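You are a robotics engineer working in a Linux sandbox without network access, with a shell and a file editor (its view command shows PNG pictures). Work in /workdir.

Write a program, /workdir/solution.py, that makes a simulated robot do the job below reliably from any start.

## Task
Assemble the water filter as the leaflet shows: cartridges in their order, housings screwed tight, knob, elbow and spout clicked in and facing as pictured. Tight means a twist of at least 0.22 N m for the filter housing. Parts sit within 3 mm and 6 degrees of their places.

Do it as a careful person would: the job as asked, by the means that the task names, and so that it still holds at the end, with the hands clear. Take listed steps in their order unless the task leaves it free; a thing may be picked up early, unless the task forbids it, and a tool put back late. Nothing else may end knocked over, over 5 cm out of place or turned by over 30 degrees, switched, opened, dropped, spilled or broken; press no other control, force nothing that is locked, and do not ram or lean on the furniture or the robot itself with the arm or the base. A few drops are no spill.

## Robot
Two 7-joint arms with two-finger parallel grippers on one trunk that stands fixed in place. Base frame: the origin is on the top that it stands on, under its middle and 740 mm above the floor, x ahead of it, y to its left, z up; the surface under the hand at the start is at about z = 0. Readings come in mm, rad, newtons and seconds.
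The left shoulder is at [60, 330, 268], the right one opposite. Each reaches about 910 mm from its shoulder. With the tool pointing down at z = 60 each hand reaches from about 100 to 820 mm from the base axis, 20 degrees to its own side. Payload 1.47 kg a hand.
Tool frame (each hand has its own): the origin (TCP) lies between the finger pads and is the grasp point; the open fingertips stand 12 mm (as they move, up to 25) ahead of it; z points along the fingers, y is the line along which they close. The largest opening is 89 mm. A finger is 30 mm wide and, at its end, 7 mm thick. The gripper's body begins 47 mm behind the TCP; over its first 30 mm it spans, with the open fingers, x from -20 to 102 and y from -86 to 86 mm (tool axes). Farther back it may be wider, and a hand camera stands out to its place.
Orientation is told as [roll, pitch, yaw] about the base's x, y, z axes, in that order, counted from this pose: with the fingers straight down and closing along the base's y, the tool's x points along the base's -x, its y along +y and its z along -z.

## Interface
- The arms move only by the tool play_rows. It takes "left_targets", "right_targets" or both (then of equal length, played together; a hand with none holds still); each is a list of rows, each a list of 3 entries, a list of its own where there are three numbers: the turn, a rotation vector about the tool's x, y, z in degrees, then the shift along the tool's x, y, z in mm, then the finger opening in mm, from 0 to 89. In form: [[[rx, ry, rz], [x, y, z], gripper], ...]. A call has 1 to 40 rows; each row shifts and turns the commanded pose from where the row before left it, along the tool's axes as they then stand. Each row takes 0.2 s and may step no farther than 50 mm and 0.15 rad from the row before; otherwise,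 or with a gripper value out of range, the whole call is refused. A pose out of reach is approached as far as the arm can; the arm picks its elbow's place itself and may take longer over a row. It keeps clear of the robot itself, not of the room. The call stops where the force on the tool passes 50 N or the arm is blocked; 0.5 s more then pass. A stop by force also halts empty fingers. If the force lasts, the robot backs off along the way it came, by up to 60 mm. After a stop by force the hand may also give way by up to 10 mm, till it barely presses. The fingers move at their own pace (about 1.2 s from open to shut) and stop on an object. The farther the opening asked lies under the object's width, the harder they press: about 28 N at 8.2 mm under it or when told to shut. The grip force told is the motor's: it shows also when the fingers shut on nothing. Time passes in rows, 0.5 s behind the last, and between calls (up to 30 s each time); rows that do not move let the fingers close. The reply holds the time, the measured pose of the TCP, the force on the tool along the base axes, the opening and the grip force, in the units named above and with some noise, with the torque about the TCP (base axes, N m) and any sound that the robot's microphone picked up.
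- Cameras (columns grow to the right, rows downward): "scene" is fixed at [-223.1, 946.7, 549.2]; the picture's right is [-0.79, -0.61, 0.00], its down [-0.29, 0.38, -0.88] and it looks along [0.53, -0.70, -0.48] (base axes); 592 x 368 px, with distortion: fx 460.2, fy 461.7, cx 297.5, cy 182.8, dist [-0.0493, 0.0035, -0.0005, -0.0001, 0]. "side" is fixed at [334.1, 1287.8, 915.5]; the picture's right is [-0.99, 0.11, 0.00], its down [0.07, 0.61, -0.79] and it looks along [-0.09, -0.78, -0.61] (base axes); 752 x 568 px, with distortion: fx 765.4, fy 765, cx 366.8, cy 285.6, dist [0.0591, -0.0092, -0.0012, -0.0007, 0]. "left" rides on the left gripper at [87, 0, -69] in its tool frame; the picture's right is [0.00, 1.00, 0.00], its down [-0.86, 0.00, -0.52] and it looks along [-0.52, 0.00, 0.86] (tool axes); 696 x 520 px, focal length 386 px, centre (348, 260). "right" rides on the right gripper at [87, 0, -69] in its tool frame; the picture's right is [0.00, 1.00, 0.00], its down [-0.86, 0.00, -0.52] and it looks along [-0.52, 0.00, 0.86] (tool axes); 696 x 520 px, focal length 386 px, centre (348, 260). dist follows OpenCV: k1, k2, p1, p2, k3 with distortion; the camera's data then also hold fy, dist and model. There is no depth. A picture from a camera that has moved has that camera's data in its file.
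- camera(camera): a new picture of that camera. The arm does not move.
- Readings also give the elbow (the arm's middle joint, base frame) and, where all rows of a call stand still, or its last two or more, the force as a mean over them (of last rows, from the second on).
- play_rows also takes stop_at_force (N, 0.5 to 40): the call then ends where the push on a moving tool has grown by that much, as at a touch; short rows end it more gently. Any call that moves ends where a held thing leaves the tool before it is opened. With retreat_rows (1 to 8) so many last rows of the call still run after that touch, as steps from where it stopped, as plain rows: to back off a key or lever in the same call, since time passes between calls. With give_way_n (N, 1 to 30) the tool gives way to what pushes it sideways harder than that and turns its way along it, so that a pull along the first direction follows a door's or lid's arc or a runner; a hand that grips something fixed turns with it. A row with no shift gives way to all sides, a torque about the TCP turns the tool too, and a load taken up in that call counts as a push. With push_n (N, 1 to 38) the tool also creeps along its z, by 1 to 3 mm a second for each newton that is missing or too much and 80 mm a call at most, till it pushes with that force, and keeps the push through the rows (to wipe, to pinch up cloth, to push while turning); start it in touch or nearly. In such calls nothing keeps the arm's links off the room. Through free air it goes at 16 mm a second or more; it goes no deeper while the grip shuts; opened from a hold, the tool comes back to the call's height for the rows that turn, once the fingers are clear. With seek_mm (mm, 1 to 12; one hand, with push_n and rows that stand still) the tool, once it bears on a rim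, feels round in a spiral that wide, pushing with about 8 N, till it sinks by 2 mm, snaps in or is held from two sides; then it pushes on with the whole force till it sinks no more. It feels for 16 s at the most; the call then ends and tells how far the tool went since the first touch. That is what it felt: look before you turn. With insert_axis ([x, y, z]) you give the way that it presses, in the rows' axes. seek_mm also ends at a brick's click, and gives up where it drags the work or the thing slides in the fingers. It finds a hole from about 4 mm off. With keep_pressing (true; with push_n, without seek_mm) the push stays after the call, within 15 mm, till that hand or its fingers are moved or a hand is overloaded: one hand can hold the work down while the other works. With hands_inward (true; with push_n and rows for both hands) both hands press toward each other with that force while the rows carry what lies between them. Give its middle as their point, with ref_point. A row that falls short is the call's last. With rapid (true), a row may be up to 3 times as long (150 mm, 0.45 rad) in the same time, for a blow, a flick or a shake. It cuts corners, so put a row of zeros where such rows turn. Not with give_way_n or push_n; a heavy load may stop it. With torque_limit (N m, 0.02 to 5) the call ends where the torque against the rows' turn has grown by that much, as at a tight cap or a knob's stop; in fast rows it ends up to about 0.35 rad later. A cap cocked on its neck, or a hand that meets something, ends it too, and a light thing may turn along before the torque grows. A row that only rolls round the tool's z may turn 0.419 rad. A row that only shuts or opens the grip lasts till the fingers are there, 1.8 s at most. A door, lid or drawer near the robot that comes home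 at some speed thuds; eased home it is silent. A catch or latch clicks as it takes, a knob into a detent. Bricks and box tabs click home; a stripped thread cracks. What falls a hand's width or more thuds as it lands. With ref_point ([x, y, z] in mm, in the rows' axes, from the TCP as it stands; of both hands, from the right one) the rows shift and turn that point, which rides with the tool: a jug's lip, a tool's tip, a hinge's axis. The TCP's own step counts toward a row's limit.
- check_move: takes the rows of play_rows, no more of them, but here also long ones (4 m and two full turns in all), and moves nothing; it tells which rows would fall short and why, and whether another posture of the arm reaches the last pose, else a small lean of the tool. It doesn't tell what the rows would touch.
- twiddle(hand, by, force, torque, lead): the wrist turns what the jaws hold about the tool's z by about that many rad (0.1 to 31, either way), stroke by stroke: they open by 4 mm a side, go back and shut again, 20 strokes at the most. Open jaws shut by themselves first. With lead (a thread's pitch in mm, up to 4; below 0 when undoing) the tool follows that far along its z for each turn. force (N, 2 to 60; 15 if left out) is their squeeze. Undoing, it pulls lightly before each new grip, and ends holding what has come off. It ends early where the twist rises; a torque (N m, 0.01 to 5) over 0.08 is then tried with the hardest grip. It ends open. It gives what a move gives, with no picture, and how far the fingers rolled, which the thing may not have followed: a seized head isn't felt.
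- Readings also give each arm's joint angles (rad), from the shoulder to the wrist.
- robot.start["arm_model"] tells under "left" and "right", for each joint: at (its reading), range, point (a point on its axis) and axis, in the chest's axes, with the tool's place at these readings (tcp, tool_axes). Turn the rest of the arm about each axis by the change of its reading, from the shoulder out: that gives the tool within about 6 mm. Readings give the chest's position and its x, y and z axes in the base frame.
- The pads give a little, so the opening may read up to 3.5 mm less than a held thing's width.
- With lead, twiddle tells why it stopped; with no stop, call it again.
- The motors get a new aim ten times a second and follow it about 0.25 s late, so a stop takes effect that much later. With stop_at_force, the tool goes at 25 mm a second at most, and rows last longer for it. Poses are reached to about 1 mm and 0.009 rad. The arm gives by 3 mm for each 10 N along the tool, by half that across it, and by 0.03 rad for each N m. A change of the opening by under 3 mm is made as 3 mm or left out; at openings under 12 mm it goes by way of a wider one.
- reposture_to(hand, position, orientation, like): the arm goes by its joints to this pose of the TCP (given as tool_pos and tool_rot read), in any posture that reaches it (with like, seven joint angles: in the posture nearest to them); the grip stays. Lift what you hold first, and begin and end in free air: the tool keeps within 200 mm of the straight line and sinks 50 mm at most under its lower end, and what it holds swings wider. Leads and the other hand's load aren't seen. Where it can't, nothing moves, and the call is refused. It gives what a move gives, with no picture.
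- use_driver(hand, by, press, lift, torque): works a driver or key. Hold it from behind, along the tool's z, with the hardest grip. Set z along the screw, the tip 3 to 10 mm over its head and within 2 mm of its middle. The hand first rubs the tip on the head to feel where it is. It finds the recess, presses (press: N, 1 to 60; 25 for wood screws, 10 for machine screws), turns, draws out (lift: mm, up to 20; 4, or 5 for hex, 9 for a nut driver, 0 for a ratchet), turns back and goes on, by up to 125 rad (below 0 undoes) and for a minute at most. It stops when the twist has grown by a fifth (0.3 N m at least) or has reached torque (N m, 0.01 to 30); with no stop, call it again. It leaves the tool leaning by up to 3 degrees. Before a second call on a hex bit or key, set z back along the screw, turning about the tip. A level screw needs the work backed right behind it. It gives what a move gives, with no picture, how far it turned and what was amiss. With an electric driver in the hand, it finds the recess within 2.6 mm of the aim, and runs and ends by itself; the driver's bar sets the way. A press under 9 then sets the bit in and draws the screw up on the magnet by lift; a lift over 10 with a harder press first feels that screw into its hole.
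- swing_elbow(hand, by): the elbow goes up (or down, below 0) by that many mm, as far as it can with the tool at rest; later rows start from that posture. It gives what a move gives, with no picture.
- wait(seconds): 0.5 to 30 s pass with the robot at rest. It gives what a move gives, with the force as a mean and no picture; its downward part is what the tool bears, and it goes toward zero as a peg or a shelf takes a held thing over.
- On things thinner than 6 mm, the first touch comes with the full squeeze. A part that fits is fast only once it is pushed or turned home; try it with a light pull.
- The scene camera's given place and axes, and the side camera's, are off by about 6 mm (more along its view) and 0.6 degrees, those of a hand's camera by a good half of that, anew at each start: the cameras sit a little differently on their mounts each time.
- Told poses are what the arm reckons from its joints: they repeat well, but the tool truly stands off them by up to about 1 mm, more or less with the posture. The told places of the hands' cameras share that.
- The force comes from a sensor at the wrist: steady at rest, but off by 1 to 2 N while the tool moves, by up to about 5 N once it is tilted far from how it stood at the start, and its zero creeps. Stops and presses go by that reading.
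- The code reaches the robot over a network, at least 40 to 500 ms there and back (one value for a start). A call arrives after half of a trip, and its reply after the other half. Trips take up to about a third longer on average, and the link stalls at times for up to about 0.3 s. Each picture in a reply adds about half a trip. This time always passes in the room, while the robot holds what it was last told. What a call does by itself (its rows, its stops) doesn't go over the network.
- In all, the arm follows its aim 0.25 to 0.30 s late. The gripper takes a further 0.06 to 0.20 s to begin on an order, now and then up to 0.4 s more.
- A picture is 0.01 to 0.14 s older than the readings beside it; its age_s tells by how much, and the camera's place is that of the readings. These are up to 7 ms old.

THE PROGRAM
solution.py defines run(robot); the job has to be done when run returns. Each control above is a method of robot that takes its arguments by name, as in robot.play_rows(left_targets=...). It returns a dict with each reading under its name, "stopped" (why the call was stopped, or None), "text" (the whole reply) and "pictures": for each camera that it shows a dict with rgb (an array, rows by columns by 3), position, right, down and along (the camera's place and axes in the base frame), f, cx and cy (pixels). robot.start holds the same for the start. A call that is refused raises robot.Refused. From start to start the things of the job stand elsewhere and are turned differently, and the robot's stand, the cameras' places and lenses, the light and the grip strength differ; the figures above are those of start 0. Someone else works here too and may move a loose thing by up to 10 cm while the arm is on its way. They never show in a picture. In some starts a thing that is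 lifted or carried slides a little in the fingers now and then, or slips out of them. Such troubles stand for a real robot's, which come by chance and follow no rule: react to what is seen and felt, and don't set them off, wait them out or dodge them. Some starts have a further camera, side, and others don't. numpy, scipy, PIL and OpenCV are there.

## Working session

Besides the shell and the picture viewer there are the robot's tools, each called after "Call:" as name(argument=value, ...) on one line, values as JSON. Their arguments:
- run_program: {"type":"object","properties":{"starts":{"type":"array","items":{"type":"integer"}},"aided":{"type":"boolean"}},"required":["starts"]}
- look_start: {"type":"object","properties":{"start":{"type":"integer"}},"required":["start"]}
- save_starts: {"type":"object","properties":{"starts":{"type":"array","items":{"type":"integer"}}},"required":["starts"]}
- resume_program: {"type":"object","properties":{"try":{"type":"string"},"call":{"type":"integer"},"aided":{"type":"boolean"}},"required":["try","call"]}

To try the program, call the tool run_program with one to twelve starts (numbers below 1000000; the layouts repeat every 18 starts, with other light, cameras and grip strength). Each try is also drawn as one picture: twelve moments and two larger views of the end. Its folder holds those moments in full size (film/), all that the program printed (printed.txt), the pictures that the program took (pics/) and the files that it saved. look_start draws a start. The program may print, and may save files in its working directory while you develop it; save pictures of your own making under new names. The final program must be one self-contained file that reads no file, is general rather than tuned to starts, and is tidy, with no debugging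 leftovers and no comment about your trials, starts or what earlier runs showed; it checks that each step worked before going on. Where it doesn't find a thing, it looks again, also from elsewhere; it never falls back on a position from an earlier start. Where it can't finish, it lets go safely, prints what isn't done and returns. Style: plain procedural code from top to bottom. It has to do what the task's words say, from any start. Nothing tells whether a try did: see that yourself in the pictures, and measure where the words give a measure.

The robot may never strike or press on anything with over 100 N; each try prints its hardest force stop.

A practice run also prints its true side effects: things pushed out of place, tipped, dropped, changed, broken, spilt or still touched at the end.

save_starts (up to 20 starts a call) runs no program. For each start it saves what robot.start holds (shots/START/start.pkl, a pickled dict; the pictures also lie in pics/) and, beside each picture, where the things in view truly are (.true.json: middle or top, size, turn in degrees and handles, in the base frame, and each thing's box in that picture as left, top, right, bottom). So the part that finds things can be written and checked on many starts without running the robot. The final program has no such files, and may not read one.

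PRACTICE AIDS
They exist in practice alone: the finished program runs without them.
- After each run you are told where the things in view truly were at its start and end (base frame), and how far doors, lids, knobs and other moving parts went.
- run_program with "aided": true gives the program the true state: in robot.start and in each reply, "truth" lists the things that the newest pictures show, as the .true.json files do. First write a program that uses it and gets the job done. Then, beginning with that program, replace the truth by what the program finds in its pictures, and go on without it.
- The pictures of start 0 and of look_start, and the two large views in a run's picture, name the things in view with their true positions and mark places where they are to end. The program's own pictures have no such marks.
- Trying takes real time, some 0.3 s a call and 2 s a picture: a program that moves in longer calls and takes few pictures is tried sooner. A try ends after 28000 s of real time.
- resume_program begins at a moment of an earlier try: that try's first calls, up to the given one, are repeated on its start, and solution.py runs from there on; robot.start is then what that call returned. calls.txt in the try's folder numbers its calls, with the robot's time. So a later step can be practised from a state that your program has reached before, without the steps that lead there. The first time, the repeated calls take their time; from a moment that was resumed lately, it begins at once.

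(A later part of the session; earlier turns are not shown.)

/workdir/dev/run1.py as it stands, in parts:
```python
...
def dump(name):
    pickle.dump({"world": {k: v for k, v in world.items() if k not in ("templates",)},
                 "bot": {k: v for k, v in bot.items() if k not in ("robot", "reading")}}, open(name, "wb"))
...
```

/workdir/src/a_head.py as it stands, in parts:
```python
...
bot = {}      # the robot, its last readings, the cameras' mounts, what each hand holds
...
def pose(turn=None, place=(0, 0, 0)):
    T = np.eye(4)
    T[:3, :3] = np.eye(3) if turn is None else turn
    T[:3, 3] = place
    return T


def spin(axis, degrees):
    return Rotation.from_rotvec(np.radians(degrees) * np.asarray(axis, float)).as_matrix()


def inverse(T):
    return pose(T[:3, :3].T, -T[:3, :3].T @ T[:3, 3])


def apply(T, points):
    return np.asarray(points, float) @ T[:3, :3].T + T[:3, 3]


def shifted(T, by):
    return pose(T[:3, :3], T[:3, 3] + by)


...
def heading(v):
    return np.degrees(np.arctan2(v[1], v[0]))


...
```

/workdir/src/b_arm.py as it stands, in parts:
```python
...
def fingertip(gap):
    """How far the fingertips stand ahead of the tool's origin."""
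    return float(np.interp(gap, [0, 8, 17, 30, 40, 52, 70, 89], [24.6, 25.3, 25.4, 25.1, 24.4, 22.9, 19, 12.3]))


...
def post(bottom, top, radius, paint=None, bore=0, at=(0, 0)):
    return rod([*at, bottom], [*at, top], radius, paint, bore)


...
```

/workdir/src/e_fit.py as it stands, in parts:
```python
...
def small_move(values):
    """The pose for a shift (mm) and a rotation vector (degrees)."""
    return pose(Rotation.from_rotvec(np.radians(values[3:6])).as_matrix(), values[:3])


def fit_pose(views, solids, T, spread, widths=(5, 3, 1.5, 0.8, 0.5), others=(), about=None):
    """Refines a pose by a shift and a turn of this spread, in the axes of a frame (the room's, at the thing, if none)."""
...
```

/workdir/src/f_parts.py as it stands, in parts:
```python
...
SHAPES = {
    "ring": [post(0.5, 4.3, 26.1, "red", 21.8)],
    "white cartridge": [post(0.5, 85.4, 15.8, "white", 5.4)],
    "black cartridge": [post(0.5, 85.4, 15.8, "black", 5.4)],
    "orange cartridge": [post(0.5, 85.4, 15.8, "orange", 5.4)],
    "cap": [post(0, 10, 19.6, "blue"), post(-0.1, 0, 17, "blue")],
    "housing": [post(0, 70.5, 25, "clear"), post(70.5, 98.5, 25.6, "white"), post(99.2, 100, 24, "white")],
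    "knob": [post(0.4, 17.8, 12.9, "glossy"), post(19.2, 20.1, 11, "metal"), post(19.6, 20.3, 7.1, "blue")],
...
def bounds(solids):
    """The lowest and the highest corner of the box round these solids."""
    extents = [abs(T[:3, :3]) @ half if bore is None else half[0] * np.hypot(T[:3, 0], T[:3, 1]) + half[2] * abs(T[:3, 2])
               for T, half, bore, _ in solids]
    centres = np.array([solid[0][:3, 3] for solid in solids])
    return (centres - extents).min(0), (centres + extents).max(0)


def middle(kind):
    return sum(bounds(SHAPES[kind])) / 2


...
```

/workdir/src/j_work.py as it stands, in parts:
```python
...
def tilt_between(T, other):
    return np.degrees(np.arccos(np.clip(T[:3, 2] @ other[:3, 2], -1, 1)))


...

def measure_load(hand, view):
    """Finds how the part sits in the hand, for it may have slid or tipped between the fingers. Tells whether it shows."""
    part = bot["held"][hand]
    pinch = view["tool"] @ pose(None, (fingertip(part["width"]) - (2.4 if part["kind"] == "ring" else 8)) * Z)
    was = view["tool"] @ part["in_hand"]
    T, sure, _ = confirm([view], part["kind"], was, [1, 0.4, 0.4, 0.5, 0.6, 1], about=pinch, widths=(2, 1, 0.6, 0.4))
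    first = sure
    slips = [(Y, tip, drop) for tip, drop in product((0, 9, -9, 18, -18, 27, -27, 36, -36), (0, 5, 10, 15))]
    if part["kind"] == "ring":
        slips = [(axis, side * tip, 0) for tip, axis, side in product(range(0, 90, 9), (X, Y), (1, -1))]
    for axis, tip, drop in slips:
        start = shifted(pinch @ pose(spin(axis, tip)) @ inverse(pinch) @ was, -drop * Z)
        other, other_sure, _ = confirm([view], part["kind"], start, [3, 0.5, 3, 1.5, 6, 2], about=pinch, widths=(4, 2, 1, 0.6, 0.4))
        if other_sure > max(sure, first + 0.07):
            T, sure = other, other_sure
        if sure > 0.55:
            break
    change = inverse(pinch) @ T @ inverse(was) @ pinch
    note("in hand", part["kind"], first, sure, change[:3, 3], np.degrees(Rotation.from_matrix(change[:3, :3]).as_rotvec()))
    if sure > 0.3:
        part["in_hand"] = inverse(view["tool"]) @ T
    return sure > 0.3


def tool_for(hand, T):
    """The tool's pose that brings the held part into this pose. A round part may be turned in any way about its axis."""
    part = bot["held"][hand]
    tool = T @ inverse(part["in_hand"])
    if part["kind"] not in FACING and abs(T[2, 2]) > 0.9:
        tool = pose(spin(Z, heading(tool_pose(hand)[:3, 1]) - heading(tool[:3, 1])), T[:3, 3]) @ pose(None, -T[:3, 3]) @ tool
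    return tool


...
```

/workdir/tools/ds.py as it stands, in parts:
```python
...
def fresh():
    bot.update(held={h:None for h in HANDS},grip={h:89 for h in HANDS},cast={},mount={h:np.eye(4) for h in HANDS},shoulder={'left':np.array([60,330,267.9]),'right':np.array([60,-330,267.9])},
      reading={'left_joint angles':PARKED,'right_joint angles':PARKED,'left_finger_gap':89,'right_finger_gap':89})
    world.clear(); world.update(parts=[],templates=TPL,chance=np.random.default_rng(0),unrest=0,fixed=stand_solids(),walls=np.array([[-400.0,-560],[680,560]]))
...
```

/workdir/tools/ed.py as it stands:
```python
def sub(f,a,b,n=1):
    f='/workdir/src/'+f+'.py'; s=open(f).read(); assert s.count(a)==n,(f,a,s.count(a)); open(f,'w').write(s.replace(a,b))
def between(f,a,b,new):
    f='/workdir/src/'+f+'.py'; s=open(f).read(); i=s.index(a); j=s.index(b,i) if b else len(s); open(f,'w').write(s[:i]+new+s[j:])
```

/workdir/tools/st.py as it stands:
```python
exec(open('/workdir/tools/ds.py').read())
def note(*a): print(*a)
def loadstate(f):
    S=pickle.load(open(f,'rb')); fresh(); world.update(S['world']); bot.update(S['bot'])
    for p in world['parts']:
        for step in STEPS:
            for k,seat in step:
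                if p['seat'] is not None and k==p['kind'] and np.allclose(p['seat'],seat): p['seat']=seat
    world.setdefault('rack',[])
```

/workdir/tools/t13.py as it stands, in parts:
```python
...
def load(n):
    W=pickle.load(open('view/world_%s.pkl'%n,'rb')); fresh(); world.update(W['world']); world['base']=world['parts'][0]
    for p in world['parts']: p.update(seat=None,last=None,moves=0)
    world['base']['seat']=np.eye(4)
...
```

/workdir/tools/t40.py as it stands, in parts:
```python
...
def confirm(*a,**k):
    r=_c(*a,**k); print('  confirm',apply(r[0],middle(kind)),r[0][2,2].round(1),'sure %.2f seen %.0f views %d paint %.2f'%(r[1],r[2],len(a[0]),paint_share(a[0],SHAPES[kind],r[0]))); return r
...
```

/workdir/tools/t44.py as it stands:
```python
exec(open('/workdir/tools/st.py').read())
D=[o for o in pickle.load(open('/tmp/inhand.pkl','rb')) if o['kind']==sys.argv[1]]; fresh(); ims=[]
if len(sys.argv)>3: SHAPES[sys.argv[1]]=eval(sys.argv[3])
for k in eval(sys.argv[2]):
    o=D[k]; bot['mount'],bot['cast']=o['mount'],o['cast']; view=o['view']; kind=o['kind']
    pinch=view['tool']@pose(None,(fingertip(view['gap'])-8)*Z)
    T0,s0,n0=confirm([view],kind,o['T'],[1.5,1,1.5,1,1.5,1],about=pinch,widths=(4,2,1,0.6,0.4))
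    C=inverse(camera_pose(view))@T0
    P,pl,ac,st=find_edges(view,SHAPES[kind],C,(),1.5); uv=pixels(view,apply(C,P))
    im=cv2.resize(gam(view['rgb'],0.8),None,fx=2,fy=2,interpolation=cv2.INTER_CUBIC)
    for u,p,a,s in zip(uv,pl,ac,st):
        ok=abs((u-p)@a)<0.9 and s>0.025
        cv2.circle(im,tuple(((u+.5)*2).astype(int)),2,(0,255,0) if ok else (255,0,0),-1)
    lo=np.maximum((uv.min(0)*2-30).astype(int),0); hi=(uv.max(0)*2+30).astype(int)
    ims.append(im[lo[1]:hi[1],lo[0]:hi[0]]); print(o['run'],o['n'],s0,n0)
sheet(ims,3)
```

View /workdir/view/a.png

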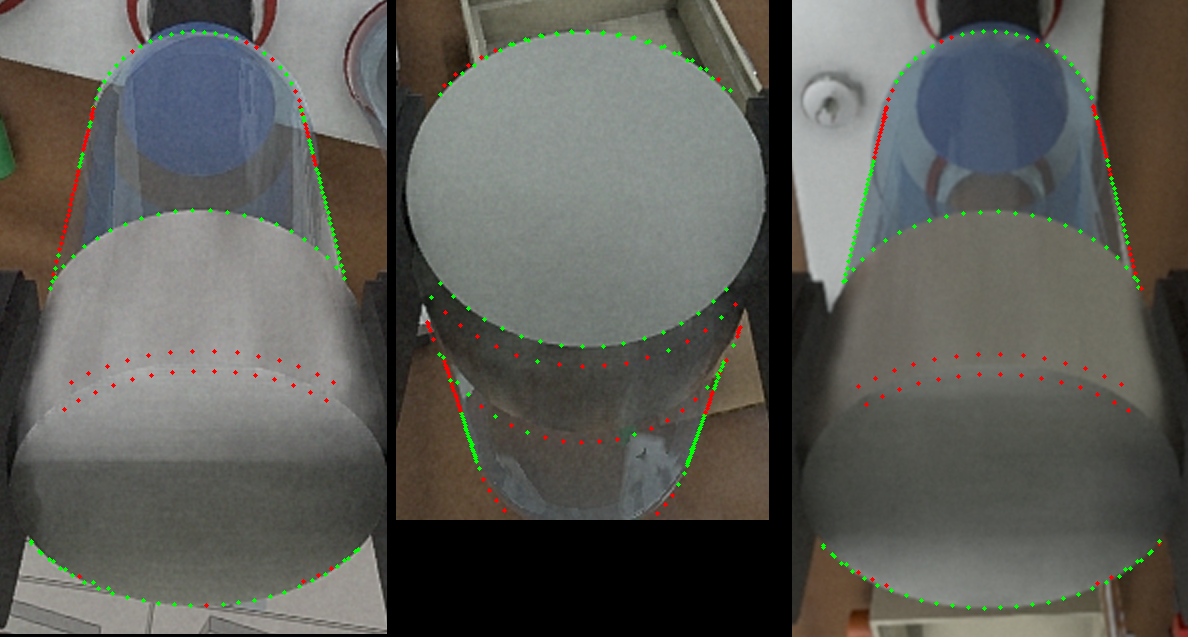

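```bash
cd /workdir && cat > tools/t45.py <<'E'
exec(open('/workdir/tools/st.py').read())
D=[o for o in pickle.load(open('/tmp/inhand.pkl','rb')) if o['kind']=='housing'][::3]; fresh()
def shape(p): return [post(p[0],p[1],p[2],'clear'),post(p[1],p[3],p[4],'clear'),post(p[3],p[5],p[6],'white')]
def shape2(p): return [post(p[0],p[3],p[4],'clear'),post(p[3],p[5],p[6],'white')]
def score(S):
    SHAPES['housing']=S; out=[]
    for o in D:
        bot['mount'],bot['cast']=o['mount'],o['cast']; view=o['view']
        pinch=view['tool']@pose(None,(fingertip(view['gap'])-8)*Z)
        T,b=fit_pose([view],S,o['T'],[1.5,1,1.5,1,1.5,1],(3,1.5,0.8,0.4),(),pinch); out.append((b.mean(),*apply(T-o['T'],middle('housing'))))
    return np.mean(out,0)
print('old',score(SHAPES['housing']))
f=(shape,shape2)[int(sys.argv[1])]
p=np.array([0,12,25.3,70.5,24.8,100,25.5]); best=score(f(p))[0]
for step in (1,.5,.3,.15):
  for rep in range(2):
    for k in (6,4,3,5,2,1,0) if f is shape else (6,4,3,5):
        for s in (1,-1):
            q=p.copy(); q[k]+=s*step*[1,5,.5,1,.5,1,.4][k]; v=score(f(q))[0]
            if v>best+.002: best,p=v,q; break
  print(step,p,score(f(p)),flush=True)
E
time (python tools/t45.py 0 > /tmp/o0 & python tools/t45.py 1; wait; cat /tmp/o0)
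```

```text
old [ 0.59 -0.03 -0.09 -0.65]
1 [  0.   12.   25.3  70.5  24.8 100.   25.5] [ 0.66 -0.19  0.02 -1.34]
0.5 [  0.   12.   25.3  70.   24.8 100.   25.5] [ 0.68 -0.22  0.05 -1.42]
0.3 [  0.    12.    25.3   70.    24.8  100.    25.38] [ 0.69 -0.18  0.01 -1.43]
0.15 [  0.    12.    25.3   70.    24.8  100.    25.38] [ 0.69 -0.18  0.01 -1.43]
old [ 0.59 -0.03 -0.09 -0.65]
1 [  2.   12.   25.8  69.5  24.8 100.   24.7] [ 0.68 -0.13  0.02 -1.01]
0.5 [  2.    14.5   26.05  69.5   24.8  100.    24.7 ] [ 0.7  -0.15  0.03 -1.02]
0.3 [  2.    14.5   26.05  69.5   24.8  100.    24.7 ] [ 0.7  -0.15  0.03 -1.02]
0.15 [  2.    14.5   26.05  69.5   24.8  100.    24.7 ] [ 0.7  -0.15  0.03 -1.02]
real	0m35.659s
user	0m50.887s
sys	0m0.414s
```

```bash
cd /workdir && python - <<'E'
exec(open('tools/ed.py').read())
sub('f_parts','[post(0, 70.5, 25, "clear"), post(70.5, 98.5, 25.6, "white"), post(99.2, 100, 24, "white")]','[post(0, 70, 24.9, "clear"), post(70, 99.5, 25.4, "white")]')
between('j_work','def measure_load','def tool_for','''def measure_load(hand, view):
    """Finds how the part sits in the hand, for it may have slid or, more seldom, tipped. Tells whether it shows."""
    part = bot["held"][hand]
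    kind, was = part["kind"], view["tool"] @ part["in_hand"]
    pinch = view["tool"] @ pose(None, (fingertip(part["width"]) - (2.4 if kind == "ring" else 8)) * Z)

    def fit_from(axis, tip, drop):
        start = shifted(pinch @ pose(spin(axis, tip)) @ inverse(pinch) @ was, -drop * Z)
        T, sure, seen = confirm([view], kind, start, [2, 0.5, 2, 1.5, 3, 2], about=pinch, widths=(4, 2, 1, 0.6, 0.4))
        return T, sure, (sure - 0.15 - 0.004 * tilt_between(T, was) - 0.004 * np.linalg.norm((T - was)[:3, 3])) * np.sqrt(seen)

    fits = [fit_from(Y, 0, drop) for drop in range(0, 21, 4)]
    first = fits[0][1]
    if max(fits, key=lambda fit: fit[2])[1] < 0.45:
        tips = product((X, Y), range(-84, 85, 8), [0]) if kind == "ring" else product([Y], range(-36, 37, 8), (0, 6, 12))
        fits += [fit_from(*tip) for tip in tips]
    T, sure, _ = max(fits, key=lambda fit: fit[2])
    change = inverse(pinch) @ T @ inverse(was) @ pinch
    note("in hand", part["kind"], first, sure, change[:3, 3], np.degrees(Rotation.from_matrix(change[:3, :3]).as_rotvec()))
    if sure > 0.35:
        part["in_hand"] = inverse(view["tool"]) @ T
    return sure > 0.35


''')
E
cat > tools/t46.py <<'E'
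exec(open('/workdir/tools/st.py').read())
def note(*a): global SURE; SURE=a[3]
D=pickle.load(open('/tmp/inhand.pkl','rb')); fresh(); R=[]; rng=np.random.default_rng(0)
for k,o in enumerate(D):
    if k%2!=int(sys.argv[1]) or ('cartridge' in o['kind'] and k%3): continue
    bot['mount'],bot['cast']=o['mount'],o['cast']; view=o['view']; kind=o['kind']
    pinch=view['tool']@pose(None,(fingertip(view['gap'])-8)*Z)
    T0=max((confirm([view],kind,shifted(o['T'],rng.normal(size=3)*.6*bool(i)),[1,1,1,.7,.7,1],about=pinch,widths=(2,1,0.6,0.4)) for i in range(4)),key=lambda f:f[1])[0]
    for tip,drop in ((0,0),(0,0),(0,5),(0,13),(18,0)):
        if kind in('ring','cap','cup','knob') and drop>6: continue
        was=shifted(pinch@small_move(rng.normal(size=6)*[.8,.3,.6,.7,1,.7])@pose(spin(Y,tip))@inverse(pinch)@T0,drop*Z)
        p=bot['held']['left']=dict(kind=kind,in_hand=inverse(view['tool'])@was,width=view['gap'])
        ok=measure_load('left',view); T=view['tool']@p['in_hand']; low=bounds(SHAPES[kind])[0][2]*Z
        R.append((kind.split()[-1],tip,drop,ok,SURE,np.linalg.norm(apply(T-T0,low)[:2]),abs(apply(T-T0,low)[2]),tilt_between(T,T0),o['run'],o['n']))
    o['view']=None
pickle.dump(R,open('/tmp/ih%s.pkl'%sys.argv[1],'wb'))
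E
cat > tools/t47.py <<'E'
import pickle,numpy as np,collections
np.set_printoptions(precision=1,suppress=True,linewidth=200)
R=pickle.load(open('/tmp/ih0.pkl','rb'))+pickle.load(open('/tmp/ih1.pkl','rb'))
G=collections.defaultdict(list)
for r in R: G[r[:3]].append(r[3:])
for k,g in sorted(G.items()):
    a=np.array([x[:5] for x in g],float); print(k,len(g),'unseen',int((a[:,0]==0).sum()),'minsure %.2f'%a[:,1].min(),'xy',np.percentile(a[:,2],[50,90,100]),'z',np.percentile(a[:,3],[90,100]),'tilt',np.percentile(a[:,4],[90,100]),[x[5:] for x in g if x[2]>1.5][:3])
E
time (python tools/t46.py 0 & python tools/t46.py 1; wait); python tools/t47.py
```

```text
('cap', 0, 0) 108 unseen 0 minsure 0.55 xy [0.5 1.2 1.9] z [1.1 2. ] tilt [1.1 2.2] [('75', 327), ('89', 297), ('75', 330)]
('cap', 0, 5) 54 unseen 0 minsure 0.59 xy [0.5 1.1 1.5] z [1.1 1.7] tilt [1.1 1.8] [('89', 324)]
('cap', 18, 0) 54 unseen 0 minsure 0.45 xy [0.7 3.4 6. ] z [ 4.4 10.5] tilt [18.3 20.2] [('72', 288), ('72', 314), ('81', 260)]
('cartridge', 0, 0) 40 unseen 0 minsure 0.65 xy [0.1 0.3 0.3] z [0.6 1.9] tilt [0.7 1.3] []
('cartridge', 0, 5) 20 unseen 0 minsure 0.66 xy [0.1 0.3 0.3] z [0.7 1.8] tilt [0.6 1. ] []
('cartridge', 0, 13) 20 unseen 0 minsure 0.69 xy [0.1 0.2 2. ] z [0.7 2.3] tilt [0.6 1.4] [('82', 232)]
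('cartridge', 18, 0) 20 unseen 0 minsure 0.45 xy [ 0.2 18.1 19.6] z [1.5 6.3] tilt [16.1 17.8] [('78', 194), ('81', 207), ('82', 261)]
('cup', 0, 0) 28 unseen 0 minsure 0.76 xy [0.2 0.3 0.5] z [0.2 0.4] tilt [0.5 1. ] []
('cup', 0, 5) 14 unseen 0 minsure 0.76 xy [0.2 0.4 0.4] z [0.3 0.4] tilt [0.5 0.8] []
('cup', 18, 0) 14 unseen 0 minsure 0.47 xy [0.2 3.2 5.4] z [ 2.3 11. ] tilt [ 6.8 20.4] [('75', 574), ('75', 571)]
('elbow', 0, 0) 64 unseen 0 minsure 0.57 xy [0.5 1.7 2.6] z [1.4 2.1] tilt [1.  2.1] [('76', 763), ('78', 844), ('78', 844)]
('elbow', 0, 5) 32 unseen 0 minsure 0.60 xy [0.6 2.  2.4] z [1.8 2.2] tilt [0.9 2.5] [('76', 763), ('78', 844), ('81', 597)]
('elbow', 0, 13) 32 unseen 0 minsure 0.62 xy [0.6 2.  3.4] z [1.6 1.9] tilt [1.1 3.4] [('73', 638), ('76', 763), ('81', 597)]
('elbow', 18, 0) 32 unseen 0 minsure 0.45 xy [ 7.  10.1 11.4] z [5.3 9.2] tilt [16.3 18.8] [('73', 584), ('75', 624), ('75', 650)]
('housing', 0, 0) 152 unseen 0 minsure 0.50 xy [0.4 2.1 5.8] z [1.5 5.8] tilt [2.  4.9] [('72', 396), ('72', 396), ('73', 393)]
('housing', 0, 5) 76 unseen 0 minsure 0.50 xy [0.5 2.2 5.8] z [1.9 5.8] tilt [2.  4.1] [('72', 396), ('75', 483), ('75', 505)]
('housing', 0, 13) 76 unseen 0 minsure 0.51 xy [0.5 2.2 4. ] z [2.1 8.8] tilt [2.3 3.2] [('72', 396), ('72', 479), ('75', 355)]
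('housing', 18, 0) 76 unseen 0 minsure 0.45 xy [ 0.6  3.3 28.8] z [1.8 5.3] tilt [ 3.3 20.3] [('72', 396), ('72', 479), ('73', 393)]
('ring', 0, 0) 134 unseen 0 minsure 0.53 xy [0.3 0.9 1.9] z [1.1 2.1] tilt [1.5 4.4] [('81', 126), ('81', 101)]
('ring', 0, 5) 67 unseen 0 minsure 0.54 xy [0.4 0.8 1.2] z [1.  1.9] tilt [1.5 2.2] []
('ring', 18, 0) 67 unseen 0 minsure 0.46 xy [0.4 1.  1.9] z [1.4 4.3] tilt [ 5.3 11.1] [('75', 89), ('75', 117)]
('spout', 0, 0) 38 unseen 0 minsure 0.54 xy [0.9 2.8 5.4] z [3.5 7.8] tilt [1.8 2.5] [('75', 688), ('76', 835), ('76', 835)]
('spout', 0, 5) 19 unseen 0 minsure 0.50 xy [1.4 5.5 8.1] z [5.9 6.9] tilt [2.1 2.8] [('75', 688), ('76', 835), ('76', 966)]
('spout', 0, 13) 19 unseen 0 minsure 0.67 xy [1.9 5.  6.3] z [9. 9.] tilt [2.2 2.6] [('75', 688), ('76', 835), ('76', 996)]
('spout', 18, 0) 19 unseen 1 minsure 0.34 xy [ 4.6 25.3 36.7] z [ 9.6 10.9] tilt [16.  17.2] [('73', 687), ('75', 688), ('76', 966)]
real	1m30.662s
user	2m56.417s
sys	0m2.080s
```

```bash
cd /workdir && python - <<'E'
exec(open('tools/ed.py').read())
between('j_work','def measure_load','def tool_for','''def measure_load(hand, view):
    """Finds how the part sits in the hand, for it may have slid down or, more seldom, tipped. Tells whether it shows."""
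    part = bot["held"][hand]
    kind, was = part["kind"], view["tool"] @ part["in_hand"]
    pinch = pose(spin(Z, heading(view["tool"][:3, 1]) - 90), apply(view["tool"], (fingertip(part["width"]) - 4) * Z))

    def fit_from(axis, tip, drop, spread):
        start = shifted(pinch @ pose(spin(axis, tip)) @ inverse(pinch) @ was, -drop * Z)
        T, sure, seen = confirm([view], kind, start, spread, about=pinch, widths=(3, 1.5, 0.8, 0.5, 0.4))
        return T, sure, (sure - 0.15 - 0.004 * tilt_between(T, was) - 0.04 * bool(tip or drop)) * np.sqrt(seen)

    fits = [fit_from(Y, 0, drop, [0.7, 0.4, 1 if drop else 0.5, 0.7, 1, 1]) for drop in range(0, 21, 2)]
    first = fits[0][1]
    if max(fits, key=lambda fit: fit[2])[1] < 0.5:
        tips = product((X, Y), range(-84, 85, 8), [0]) if kind == "ring" else product([Y], range(-36, 37, 8), (0, 6, 12))
        fits += [fit_from(*tip, [2, 0.5, 2, 2, 4, 2]) for tip in tips]
    T, sure, _ = max(fits, key=lambda fit: fit[2])
    change = inverse(pinch) @ T @ inverse(was) @ pinch
    note("in hand", part["kind"], first, sure, change[:3, 3], np.degrees(Rotation.from_matrix(change[:3, :3]).as_rotvec()))
    if sure > 0.35:
        part["in_hand"] = inverse(view["tool"]) @ T
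    return sure > 0.35


''')
E
sed -i 's/\[.8,.3,.6,.7,1,.7\]/[.6,.3,.4,.6,.8,.6]/' tools/t46.py
time (python tools/t46.py 0 & python tools/t46.py 1; wait); python tools/t47.py
```

```text
('cap', 0, 0) 108 unseen 0 minsure 0.58 xy [0.4 0.9 1.7] z [0.8 1.8] tilt [1.2 2.3] [('89', 297)]
('cap', 0, 5) 54 unseen 0 minsure 0.73 xy [0.4 0.9 1.6] z [0.8 2.4] tilt [1.2 2.2] [('89', 294)]
('cap', 18, 0) 54 unseen 0 minsure 0.51 xy [0.4 1.4 3.5] z [ 1.7 11.1] tilt [11.7 18.4] [('72', 288), ('72', 314), ('82', 371)]
('cartridge', 0, 0) 40 unseen 0 minsure 0.65 xy [0.1 0.3 0.5] z [0.5 1.3] tilt [0.7 0.9] []
('cartridge', 0, 5) 20 unseen 0 minsure 0.64 xy [0.1 0.2 0.5] z [0.5 1.8] tilt [0.6 0.7] []
('cartridge', 0, 13) 20 unseen 0 minsure 0.67 xy [0.1 0.4 0.4] z [0.6 1.2] tilt [0.6 0.6] []
('cartridge', 18, 0) 20 unseen 0 minsure 0.62 xy [ 0.1  0.4 19.4] z [0.7 1.1] tilt [ 1.6 17.8] [('72', 238)]
('cup', 0, 0) 28 unseen 0 minsure 0.72 xy [0.2 0.4 0.8] z [0.4 0.7] tilt [0.7 1.2] []
('cup', 0, 5) 14 unseen 0 minsure 0.77 xy [0.2 0.5 0.5] z [0.4 0.4] tilt [0.7 1.2] []
('cup', 18, 0) 14 unseen 0 minsure 0.54 xy [0.2 0.7 5.2] z [ 1.6 10.3] tilt [ 1.4 18.9] [('75', 574)]
('elbow', 0, 0) 64 unseen 0 minsure 0.53 xy [0.3 1.2 2.1] z [0.7 1.4] tilt [1.2 1.6] [('78', 844)]
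('elbow', 0, 5) 32 unseen 0 minsure 0.53 xy [0.6 1.5 2.5] z [1.4 1.7] tilt [1.3 1.4] [('75', 650), ('73', 641), ('75', 647)]
('elbow', 0, 13) 32 unseen 0 minsure 0.57 xy [0.6 1.4 1.7] z [1.4 2. ] tilt [1.  2.1] [('73', 638), ('76', 763)]
('elbow', 18, 0) 32 unseen 0 minsure 0.51 xy [0.5 2.9 9.2] z [1.3 9.1] tilt [ 4.  18.8] [('75', 650), ('76', 763), ('89', 618)]
('housing', 0, 0) 152 unseen 0 minsure 0.49 xy [0.4 1.8 5.3] z [1.4 6.1] tilt [1.6 4.5] [('75', 355), ('75', 355), ('75', 505)]
('housing', 0, 5) 76 unseen 0 minsure 0.53 xy [0.4 1.6 6.5] z [ 1.9 14.5] tilt [1.5 4.3] [('72', 396), ('75', 505), ('76', 382)]
('housing', 0, 13) 76 unseen 0 minsure 0.45 xy [0.4 1.6 5.3] z [2.5 7.6] tilt [1.2 4.5] [('72', 396), ('75', 355), ('86', 406)]
('housing', 18, 0) 76 unseen 0 minsure 0.53 xy [ 0.5  2.4 28. ] z [1.3 4.9] tilt [ 2.4 18.5] [('72', 396), ('72', 479), ('73', 393)]
('ring', 0, 0) 134 unseen 0 minsure 0.50 xy [0.2 0.6 1.3] z [0.7 1.9] tilt [1.1 2.2] []
('ring', 0, 5) 67 unseen 0 minsure 0.54 xy [0.3 0.8 1.2] z [1.  1.8] tilt [1.1 1.9] []
('ring', 18, 0) 67 unseen 0 minsure 0.47 xy [0.4 0.9 1.8] z [1.4 2.1] tilt [5.  6.7] [('75', 89)]
('spout', 0, 0) 38 unseen 0 minsure 0.43 xy [0.6 2.9 6.1] z [ 9.5 17.6] tilt [1.3 4. ] [('75', 688), ('76', 996), ('76', 1026)]
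('spout', 0, 5) 19 unseen 0 minsure 0.60 xy [1.4 2.7 5.2] z [ 5.1 13.2] tilt [1.6 2.4] [('76', 966), ('76', 996), ('76', 1026)]
('spout', 0, 13) 19 unseen 0 minsure 0.59 xy [1.6 2.7 4.1] z [ 8.2 12.7] tilt [1.4 1.9] [('75', 688), ('76', 996), ('76', 1026)]
('spout', 18, 0) 19 unseen 0 minsure 0.42 xy [ 2.5 15.1 40.4] z [10.4 11.6] tilt [ 6.6 18.4] [('75', 688), ('76', 835), ('76', 996)]
real	2m23.040s
user	4m37.352s
sys	0m2.715s
```

```bash
cd /workdir && python - <<'E'
import pickle
D=pickle.load(open('/tmp/inhand.pkl','rb'))
for kind,want in (('spout',[('75',688),('76',996),('76',1026),('73',687)]),('housing',[('75',355),('75',505),('72',396)]),('elbow',[('78',844),('76',763)])):
    L=[(o['run'],o['n']) for o in D if o['kind']==kind]; print(kind,[L.index(w) for w in want])
E
python tools/t44.py spout "[2,6,8]"; cp view/a.png view/b.png; python tools/t44.py housing "[17,23,1]"; python - <<'E'
import cv2,numpy as np
a=[cv2.imread('/workdir/view/%s.png'%k) for k in 'ba']
W=max(x.shape[1] for x in a)
cv2.imwrite('/workdir/view/a.png',np.vstack([np.pad(x,((0,0),(0,W-x.shape[1]),(0,0))) for x in a]))
E
```

```text
spout [3, 8, 10, 0]
housing [17, 25, 2]
elbow [16, 12]
75 685 0.7567567567567568 148.0
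76 966 0.711764705882353 170.0
76 996 0.475 80.0
75 355 0.6226415094339622 159.0
75 483 0.7025316455696202 158.0
72 393 0.601063829787234 188.0
```

View /workdir/view/a.png

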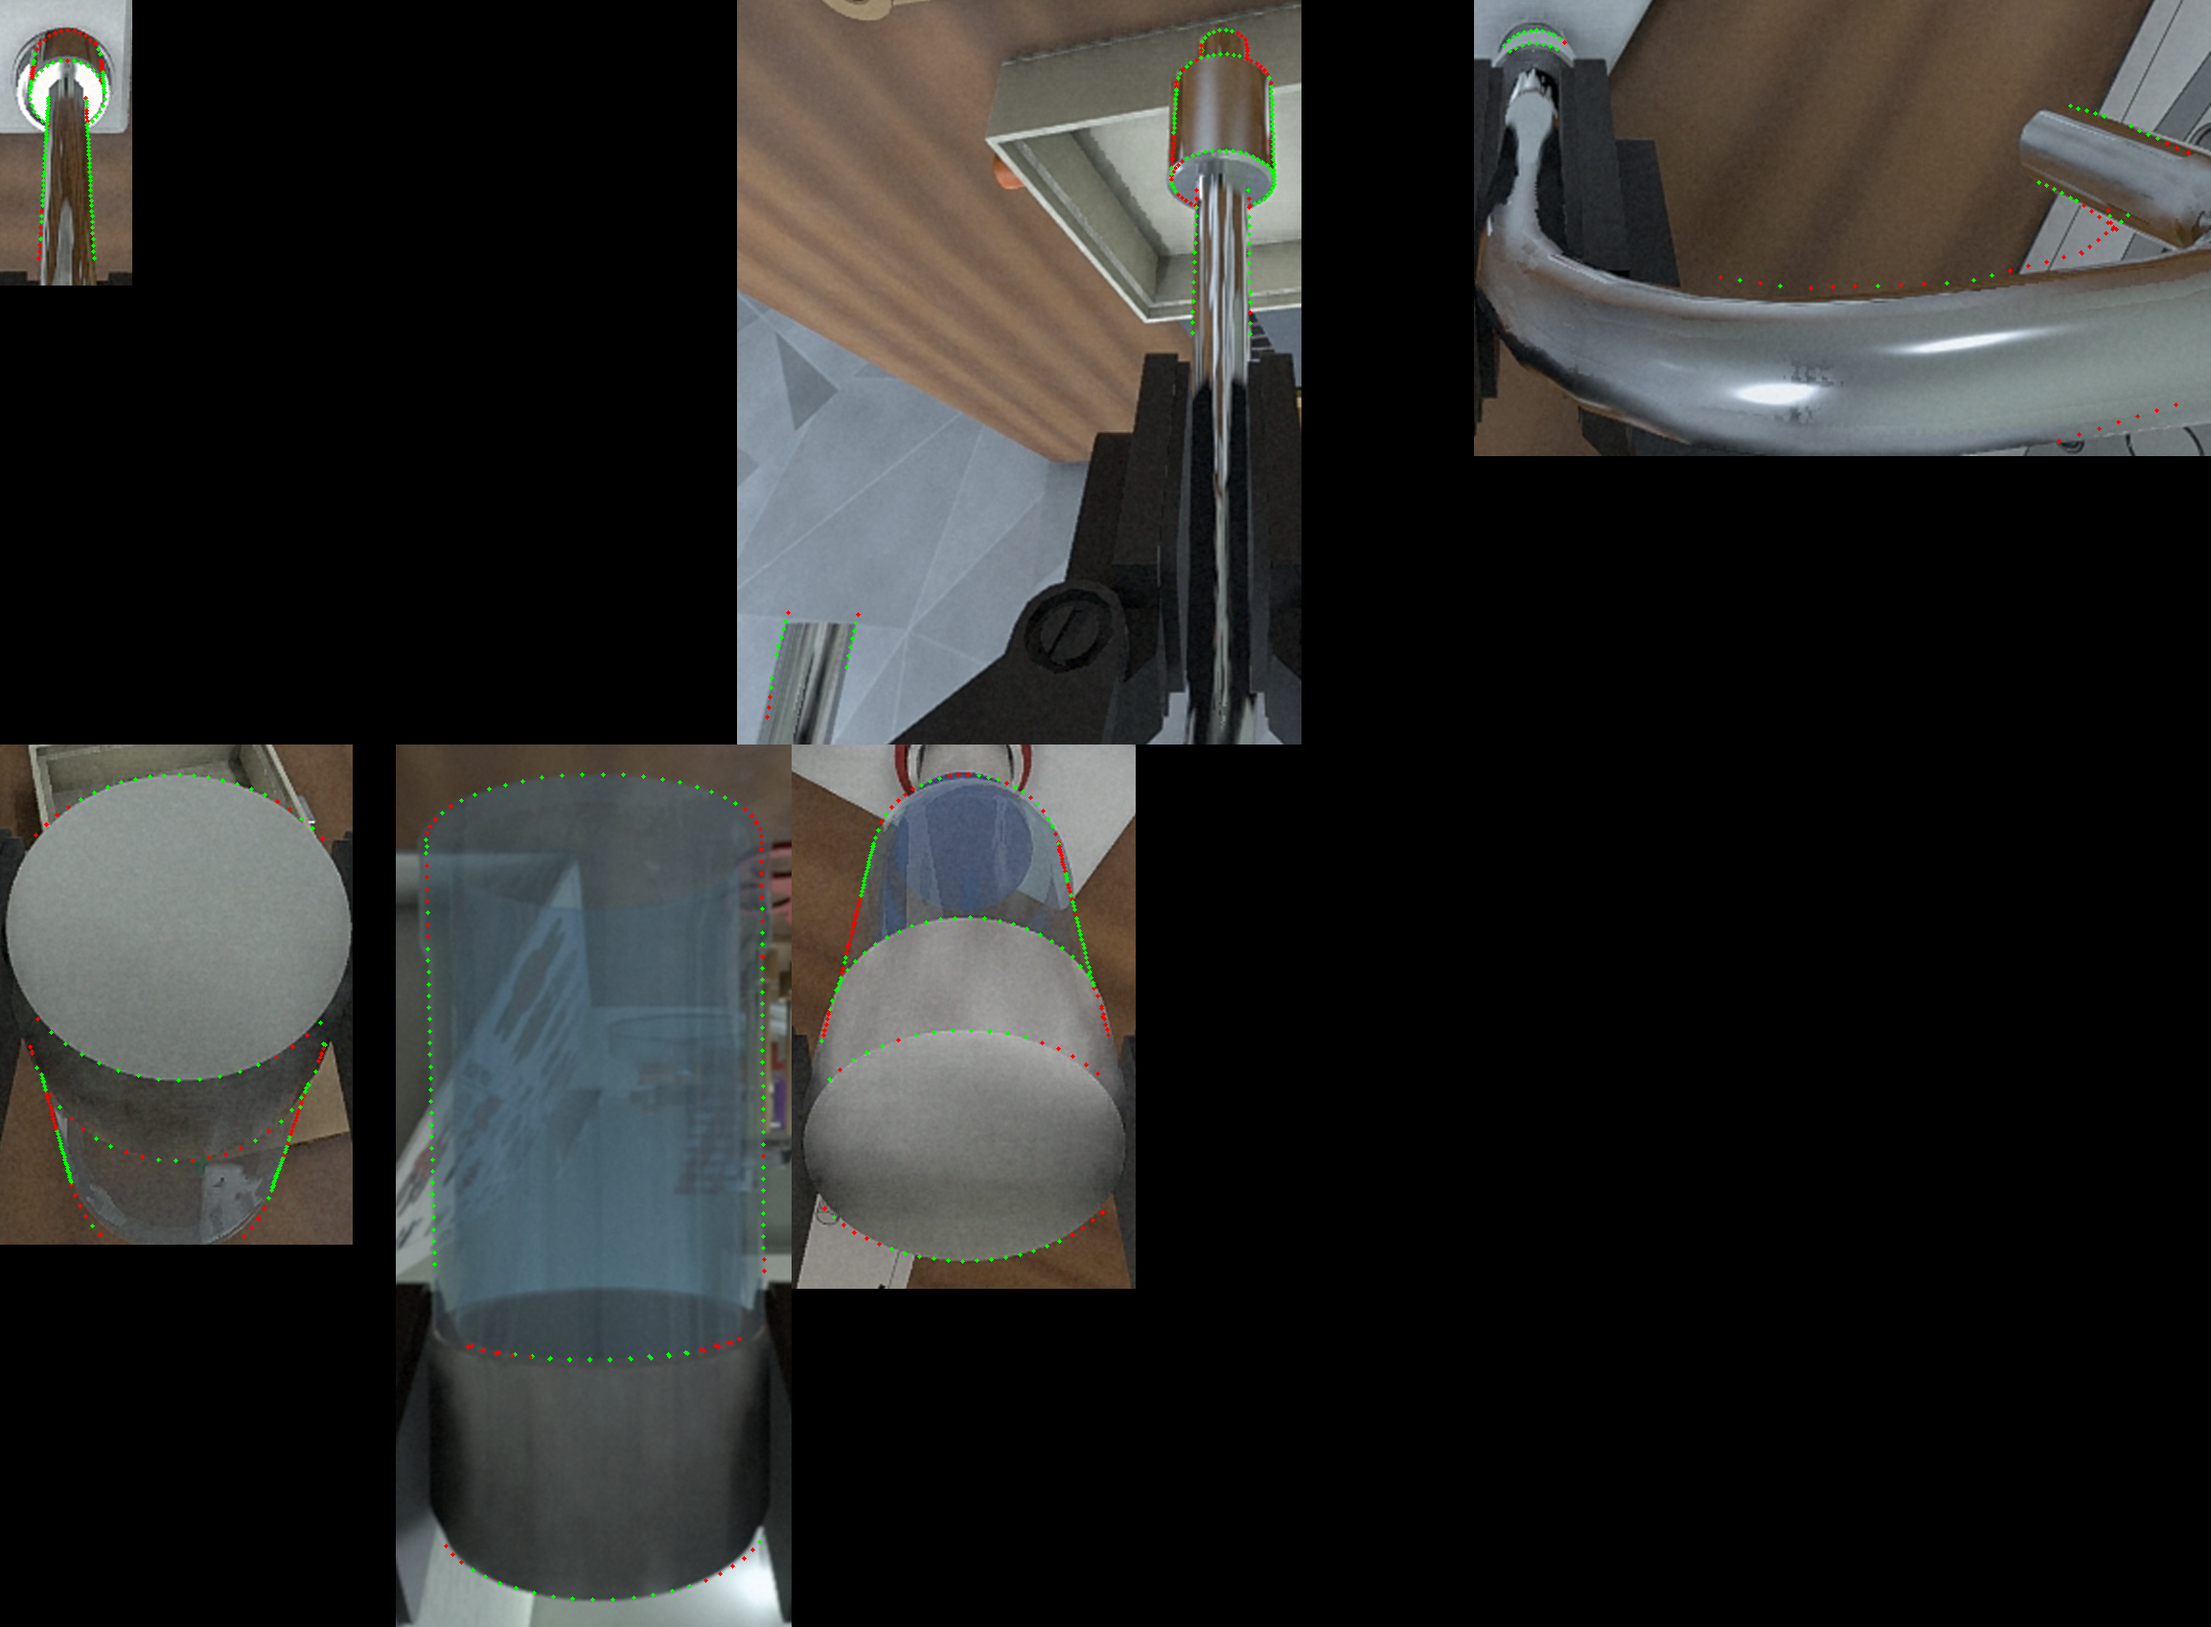

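```bash
cd /workdir && python - <<'E'
s=open('tools/t45.py').read()
s=s.replace("def shape(p): return [post(p[0],p[1],p[2],'clear'),post(p[1],p[3],p[4],'clear'),post(p[3],p[5],p[6],'white')]","def shape(p): return [post(0,p[1],p[2],'clear'),post(1,p[3]+1,p[4],'clear'),post(p[3],p[5],25.5,'white'),post(p[3]+1,100,p[6],'white')]")
s=s.replace("def shape2(p): return [post(p[0],p[3],p[4],'clear'),post(p[3],p[5],p[6],'white')]","def shape2(p): return [post(0,p[1],p[2],'clear'),post(1,p[3]+1,p[4],'clear'),post(p[3],100,p[6],'white')]")
s=s.replace("p=np.array([0,12,25.3,70.5,24.8,100,25.5])","p=np.array([0,15,25.5,70,24.5,92,24.3 if f is shape else 25])").replace("(6,4,3,5,2,1,0) if f is shape else (6,4,3,5)","(6,4,3,5,2,1)").replace("[1,5,.5,1,.5,1,.4]","[1,5,.5,1,.5,4,.4]")
open('tools/t45.py','w').write(s)
E
python tools/t45.py 0 > /tmp/o0 & python tools/t45.py 1 | tail -1; wait; cat /tmp/o0
```

```text
0.15 [ 0.   15.   25.75 70.   24.5  92.   25.  ] [ 0.68 -0.21  0.15 -0.6 ]
old [ 0.63 -0.12 -0.07 -0.98]
1 [ 0.  15.  26.5 71.  25.  96.  23.9] [ 0.72 -0.17  0.02 -0.76]
0.5 [ 0.  12.5 26.5 71.  25.  96.  23.9] [ 0.73 -0.17  0.02 -0.75]
0.3 [ 0.   12.5  26.35 71.3  24.85 96.   23.9 ] [ 0.75 -0.16  0.05 -0.6 ]
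0.15 [ 0.   12.5  26.43 71.3  24.85 96.   23.9 ] [ 0.75 -0.17  0.05 -0.62]
```

```bash
cd /workdir && python - <<'E'
exec(open('tools/ed.py').read())
sub('f_parts','[post(0, 70, 24.9, "clear"), post(70, 99.5, 25.4, "white")]','[post(0, 12.5, 26.3, "clear"), post(1, 72, 24.85, "clear"), post(71.2, 96, 25.5, "white"), post(72, 100, 23.9, "white")]')
between('j_work','    def fit_from','    change = inv','''    def fit_from(axis, tip, drop, spread):
        start = shifted(pinch @ pose(spin(axis, tip)) @ inverse(pinch) @ was, -drop * Z)
        return confirm([view], kind, start, spread, about=pinch, widths=(3, 1.5, 0.8, 0.5, 0.4))

    def merit(fit):
        strayed = 0.004 * tilt_between(fit[0], was) + 0.06 * min(1, np.linalg.norm((fit[0] - was)[:3, 3]) / 4)
        return (fit[1] - 0.15 - strayed) * np.sqrt(min(fit[2], fits[0][2] + 10))

    fits = [fit_from(Y, 0, drop, [0.7, 0.4, 1 if drop else 0.5, 0.7, 1, 1]) for drop in range(0, 21, 2)]
    first = fits[0][1]
    if max(fits, key=merit)[1] < 0.5:
        tips = product((X, Y), range(-84, 85, 8), [0]) if kind == "ring" else product([Y], range(-36, 37, 8), (0, 6, 12))
        fits += [fit_from(*tip, [2, 0.5, 2, 2, 4, 2]) for tip in tips]
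    T, sure, _ = max(fits, key=merit)
''')
E
time (python tools/t46.py 0 & python tools/t46.py 1; wait); python tools/t47.py | grep -E "housing|spout|elbow|cap"
```

```text
('cap', 0, 0) 108 unseen 0 minsure 0.58 xy [0.5 0.9 1.7] z [0.9 1.8] tilt [1.2 2.3] [('89', 297)]
('cap', 0, 5) 54 unseen 0 minsure 0.73 xy [0.4 0.9 1.6] z [0.8 2.4] tilt [1.2 2.2] [('89', 294)]
('cap', 18, 0) 54 unseen 0 minsure 0.51 xy [0.4 1.8 3.5] z [ 1.6 10.4] tilt [ 4.7 18.4] [('72', 288), ('72', 314), ('78', 273)]
('elbow', 0, 0) 64 unseen 0 minsure 0.53 xy [0.3 1.2 2.1] z [0.9 1.5] tilt [1.2 1.6] [('78', 844), ('89', 621)]
('elbow', 0, 5) 32 unseen 0 minsure 0.53 xy [0.5 1.5 2.5] z [1.4 1.7] tilt [1.3 1.4] [('75', 650), ('73', 641), ('75', 647)]
('elbow', 0, 13) 32 unseen 0 minsure 0.57 xy [0.5 1.4 1.7] z [1.4 2. ] tilt [1.  2.1] [('73', 638), ('76', 763)]
('elbow', 18, 0) 32 unseen 0 minsure 0.51 xy [0.5 2.9 9.2] z [1.3 9.1] tilt [ 4.  18.8] [('75', 650), ('76', 763), ('89', 618)]
('housing', 0, 0) 152 unseen 0 minsure 0.49 xy [0.1 0.4 3.2] z [0.2 3.3] tilt [0.4 2.9] [('72', 479), ('75', 355), ('78', 346)]
('housing', 0, 5) 76 unseen 0 minsure 0.54 xy [0.1 0.5 3.8] z [0.2 7.6] tilt [0.5 2.7] [('72', 479), ('89', 409)]
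('housing', 0, 13) 76 unseen 0 minsure 0.53 xy [0.1 0.7 2.8] z [0.2 3.4] tilt [0.5 2.1] [('72', 479), ('75', 425), ('82', 395)]
('housing', 18, 0) 76 unseen 0 minsure 0.52 xy [0.1 1.  7. ] z [0.6 2.8] tilt [1.5 5.4] [('72', 479), ('78', 416), ('89', 409)]
('spout', 0, 0) 38 unseen 0 minsure 0.43 xy [0.7 2.9 6.1] z [ 5.5 15.7] tilt [1.3 4. ] [('75', 688), ('76', 966), ('76', 996)]
('spout', 0, 5) 19 unseen 0 minsure 0.60 xy [1.4 2.7 4.9] z [5.1 6.4] tilt [1.6 2.4] [('76', 966), ('76', 996), ('76', 1026)]
('spout', 0, 13) 19 unseen 0 minsure 0.59 xy [1.8 2.7 4.1] z [ 9.4 12.7] tilt [1.4 1.9] [('75', 688), ('76', 996), ('76', 1026)]
('spout', 18, 0) 19 unseen 0 minsure 0.42 xy [ 2.5 15.1 37.5] z [10.4 11.6] tilt [ 6.6 17.2] [('75', 688), ('76', 835), ('76', 996)]
real	2m41.318s
user	5m15.273s
sys	0m2.482s
```

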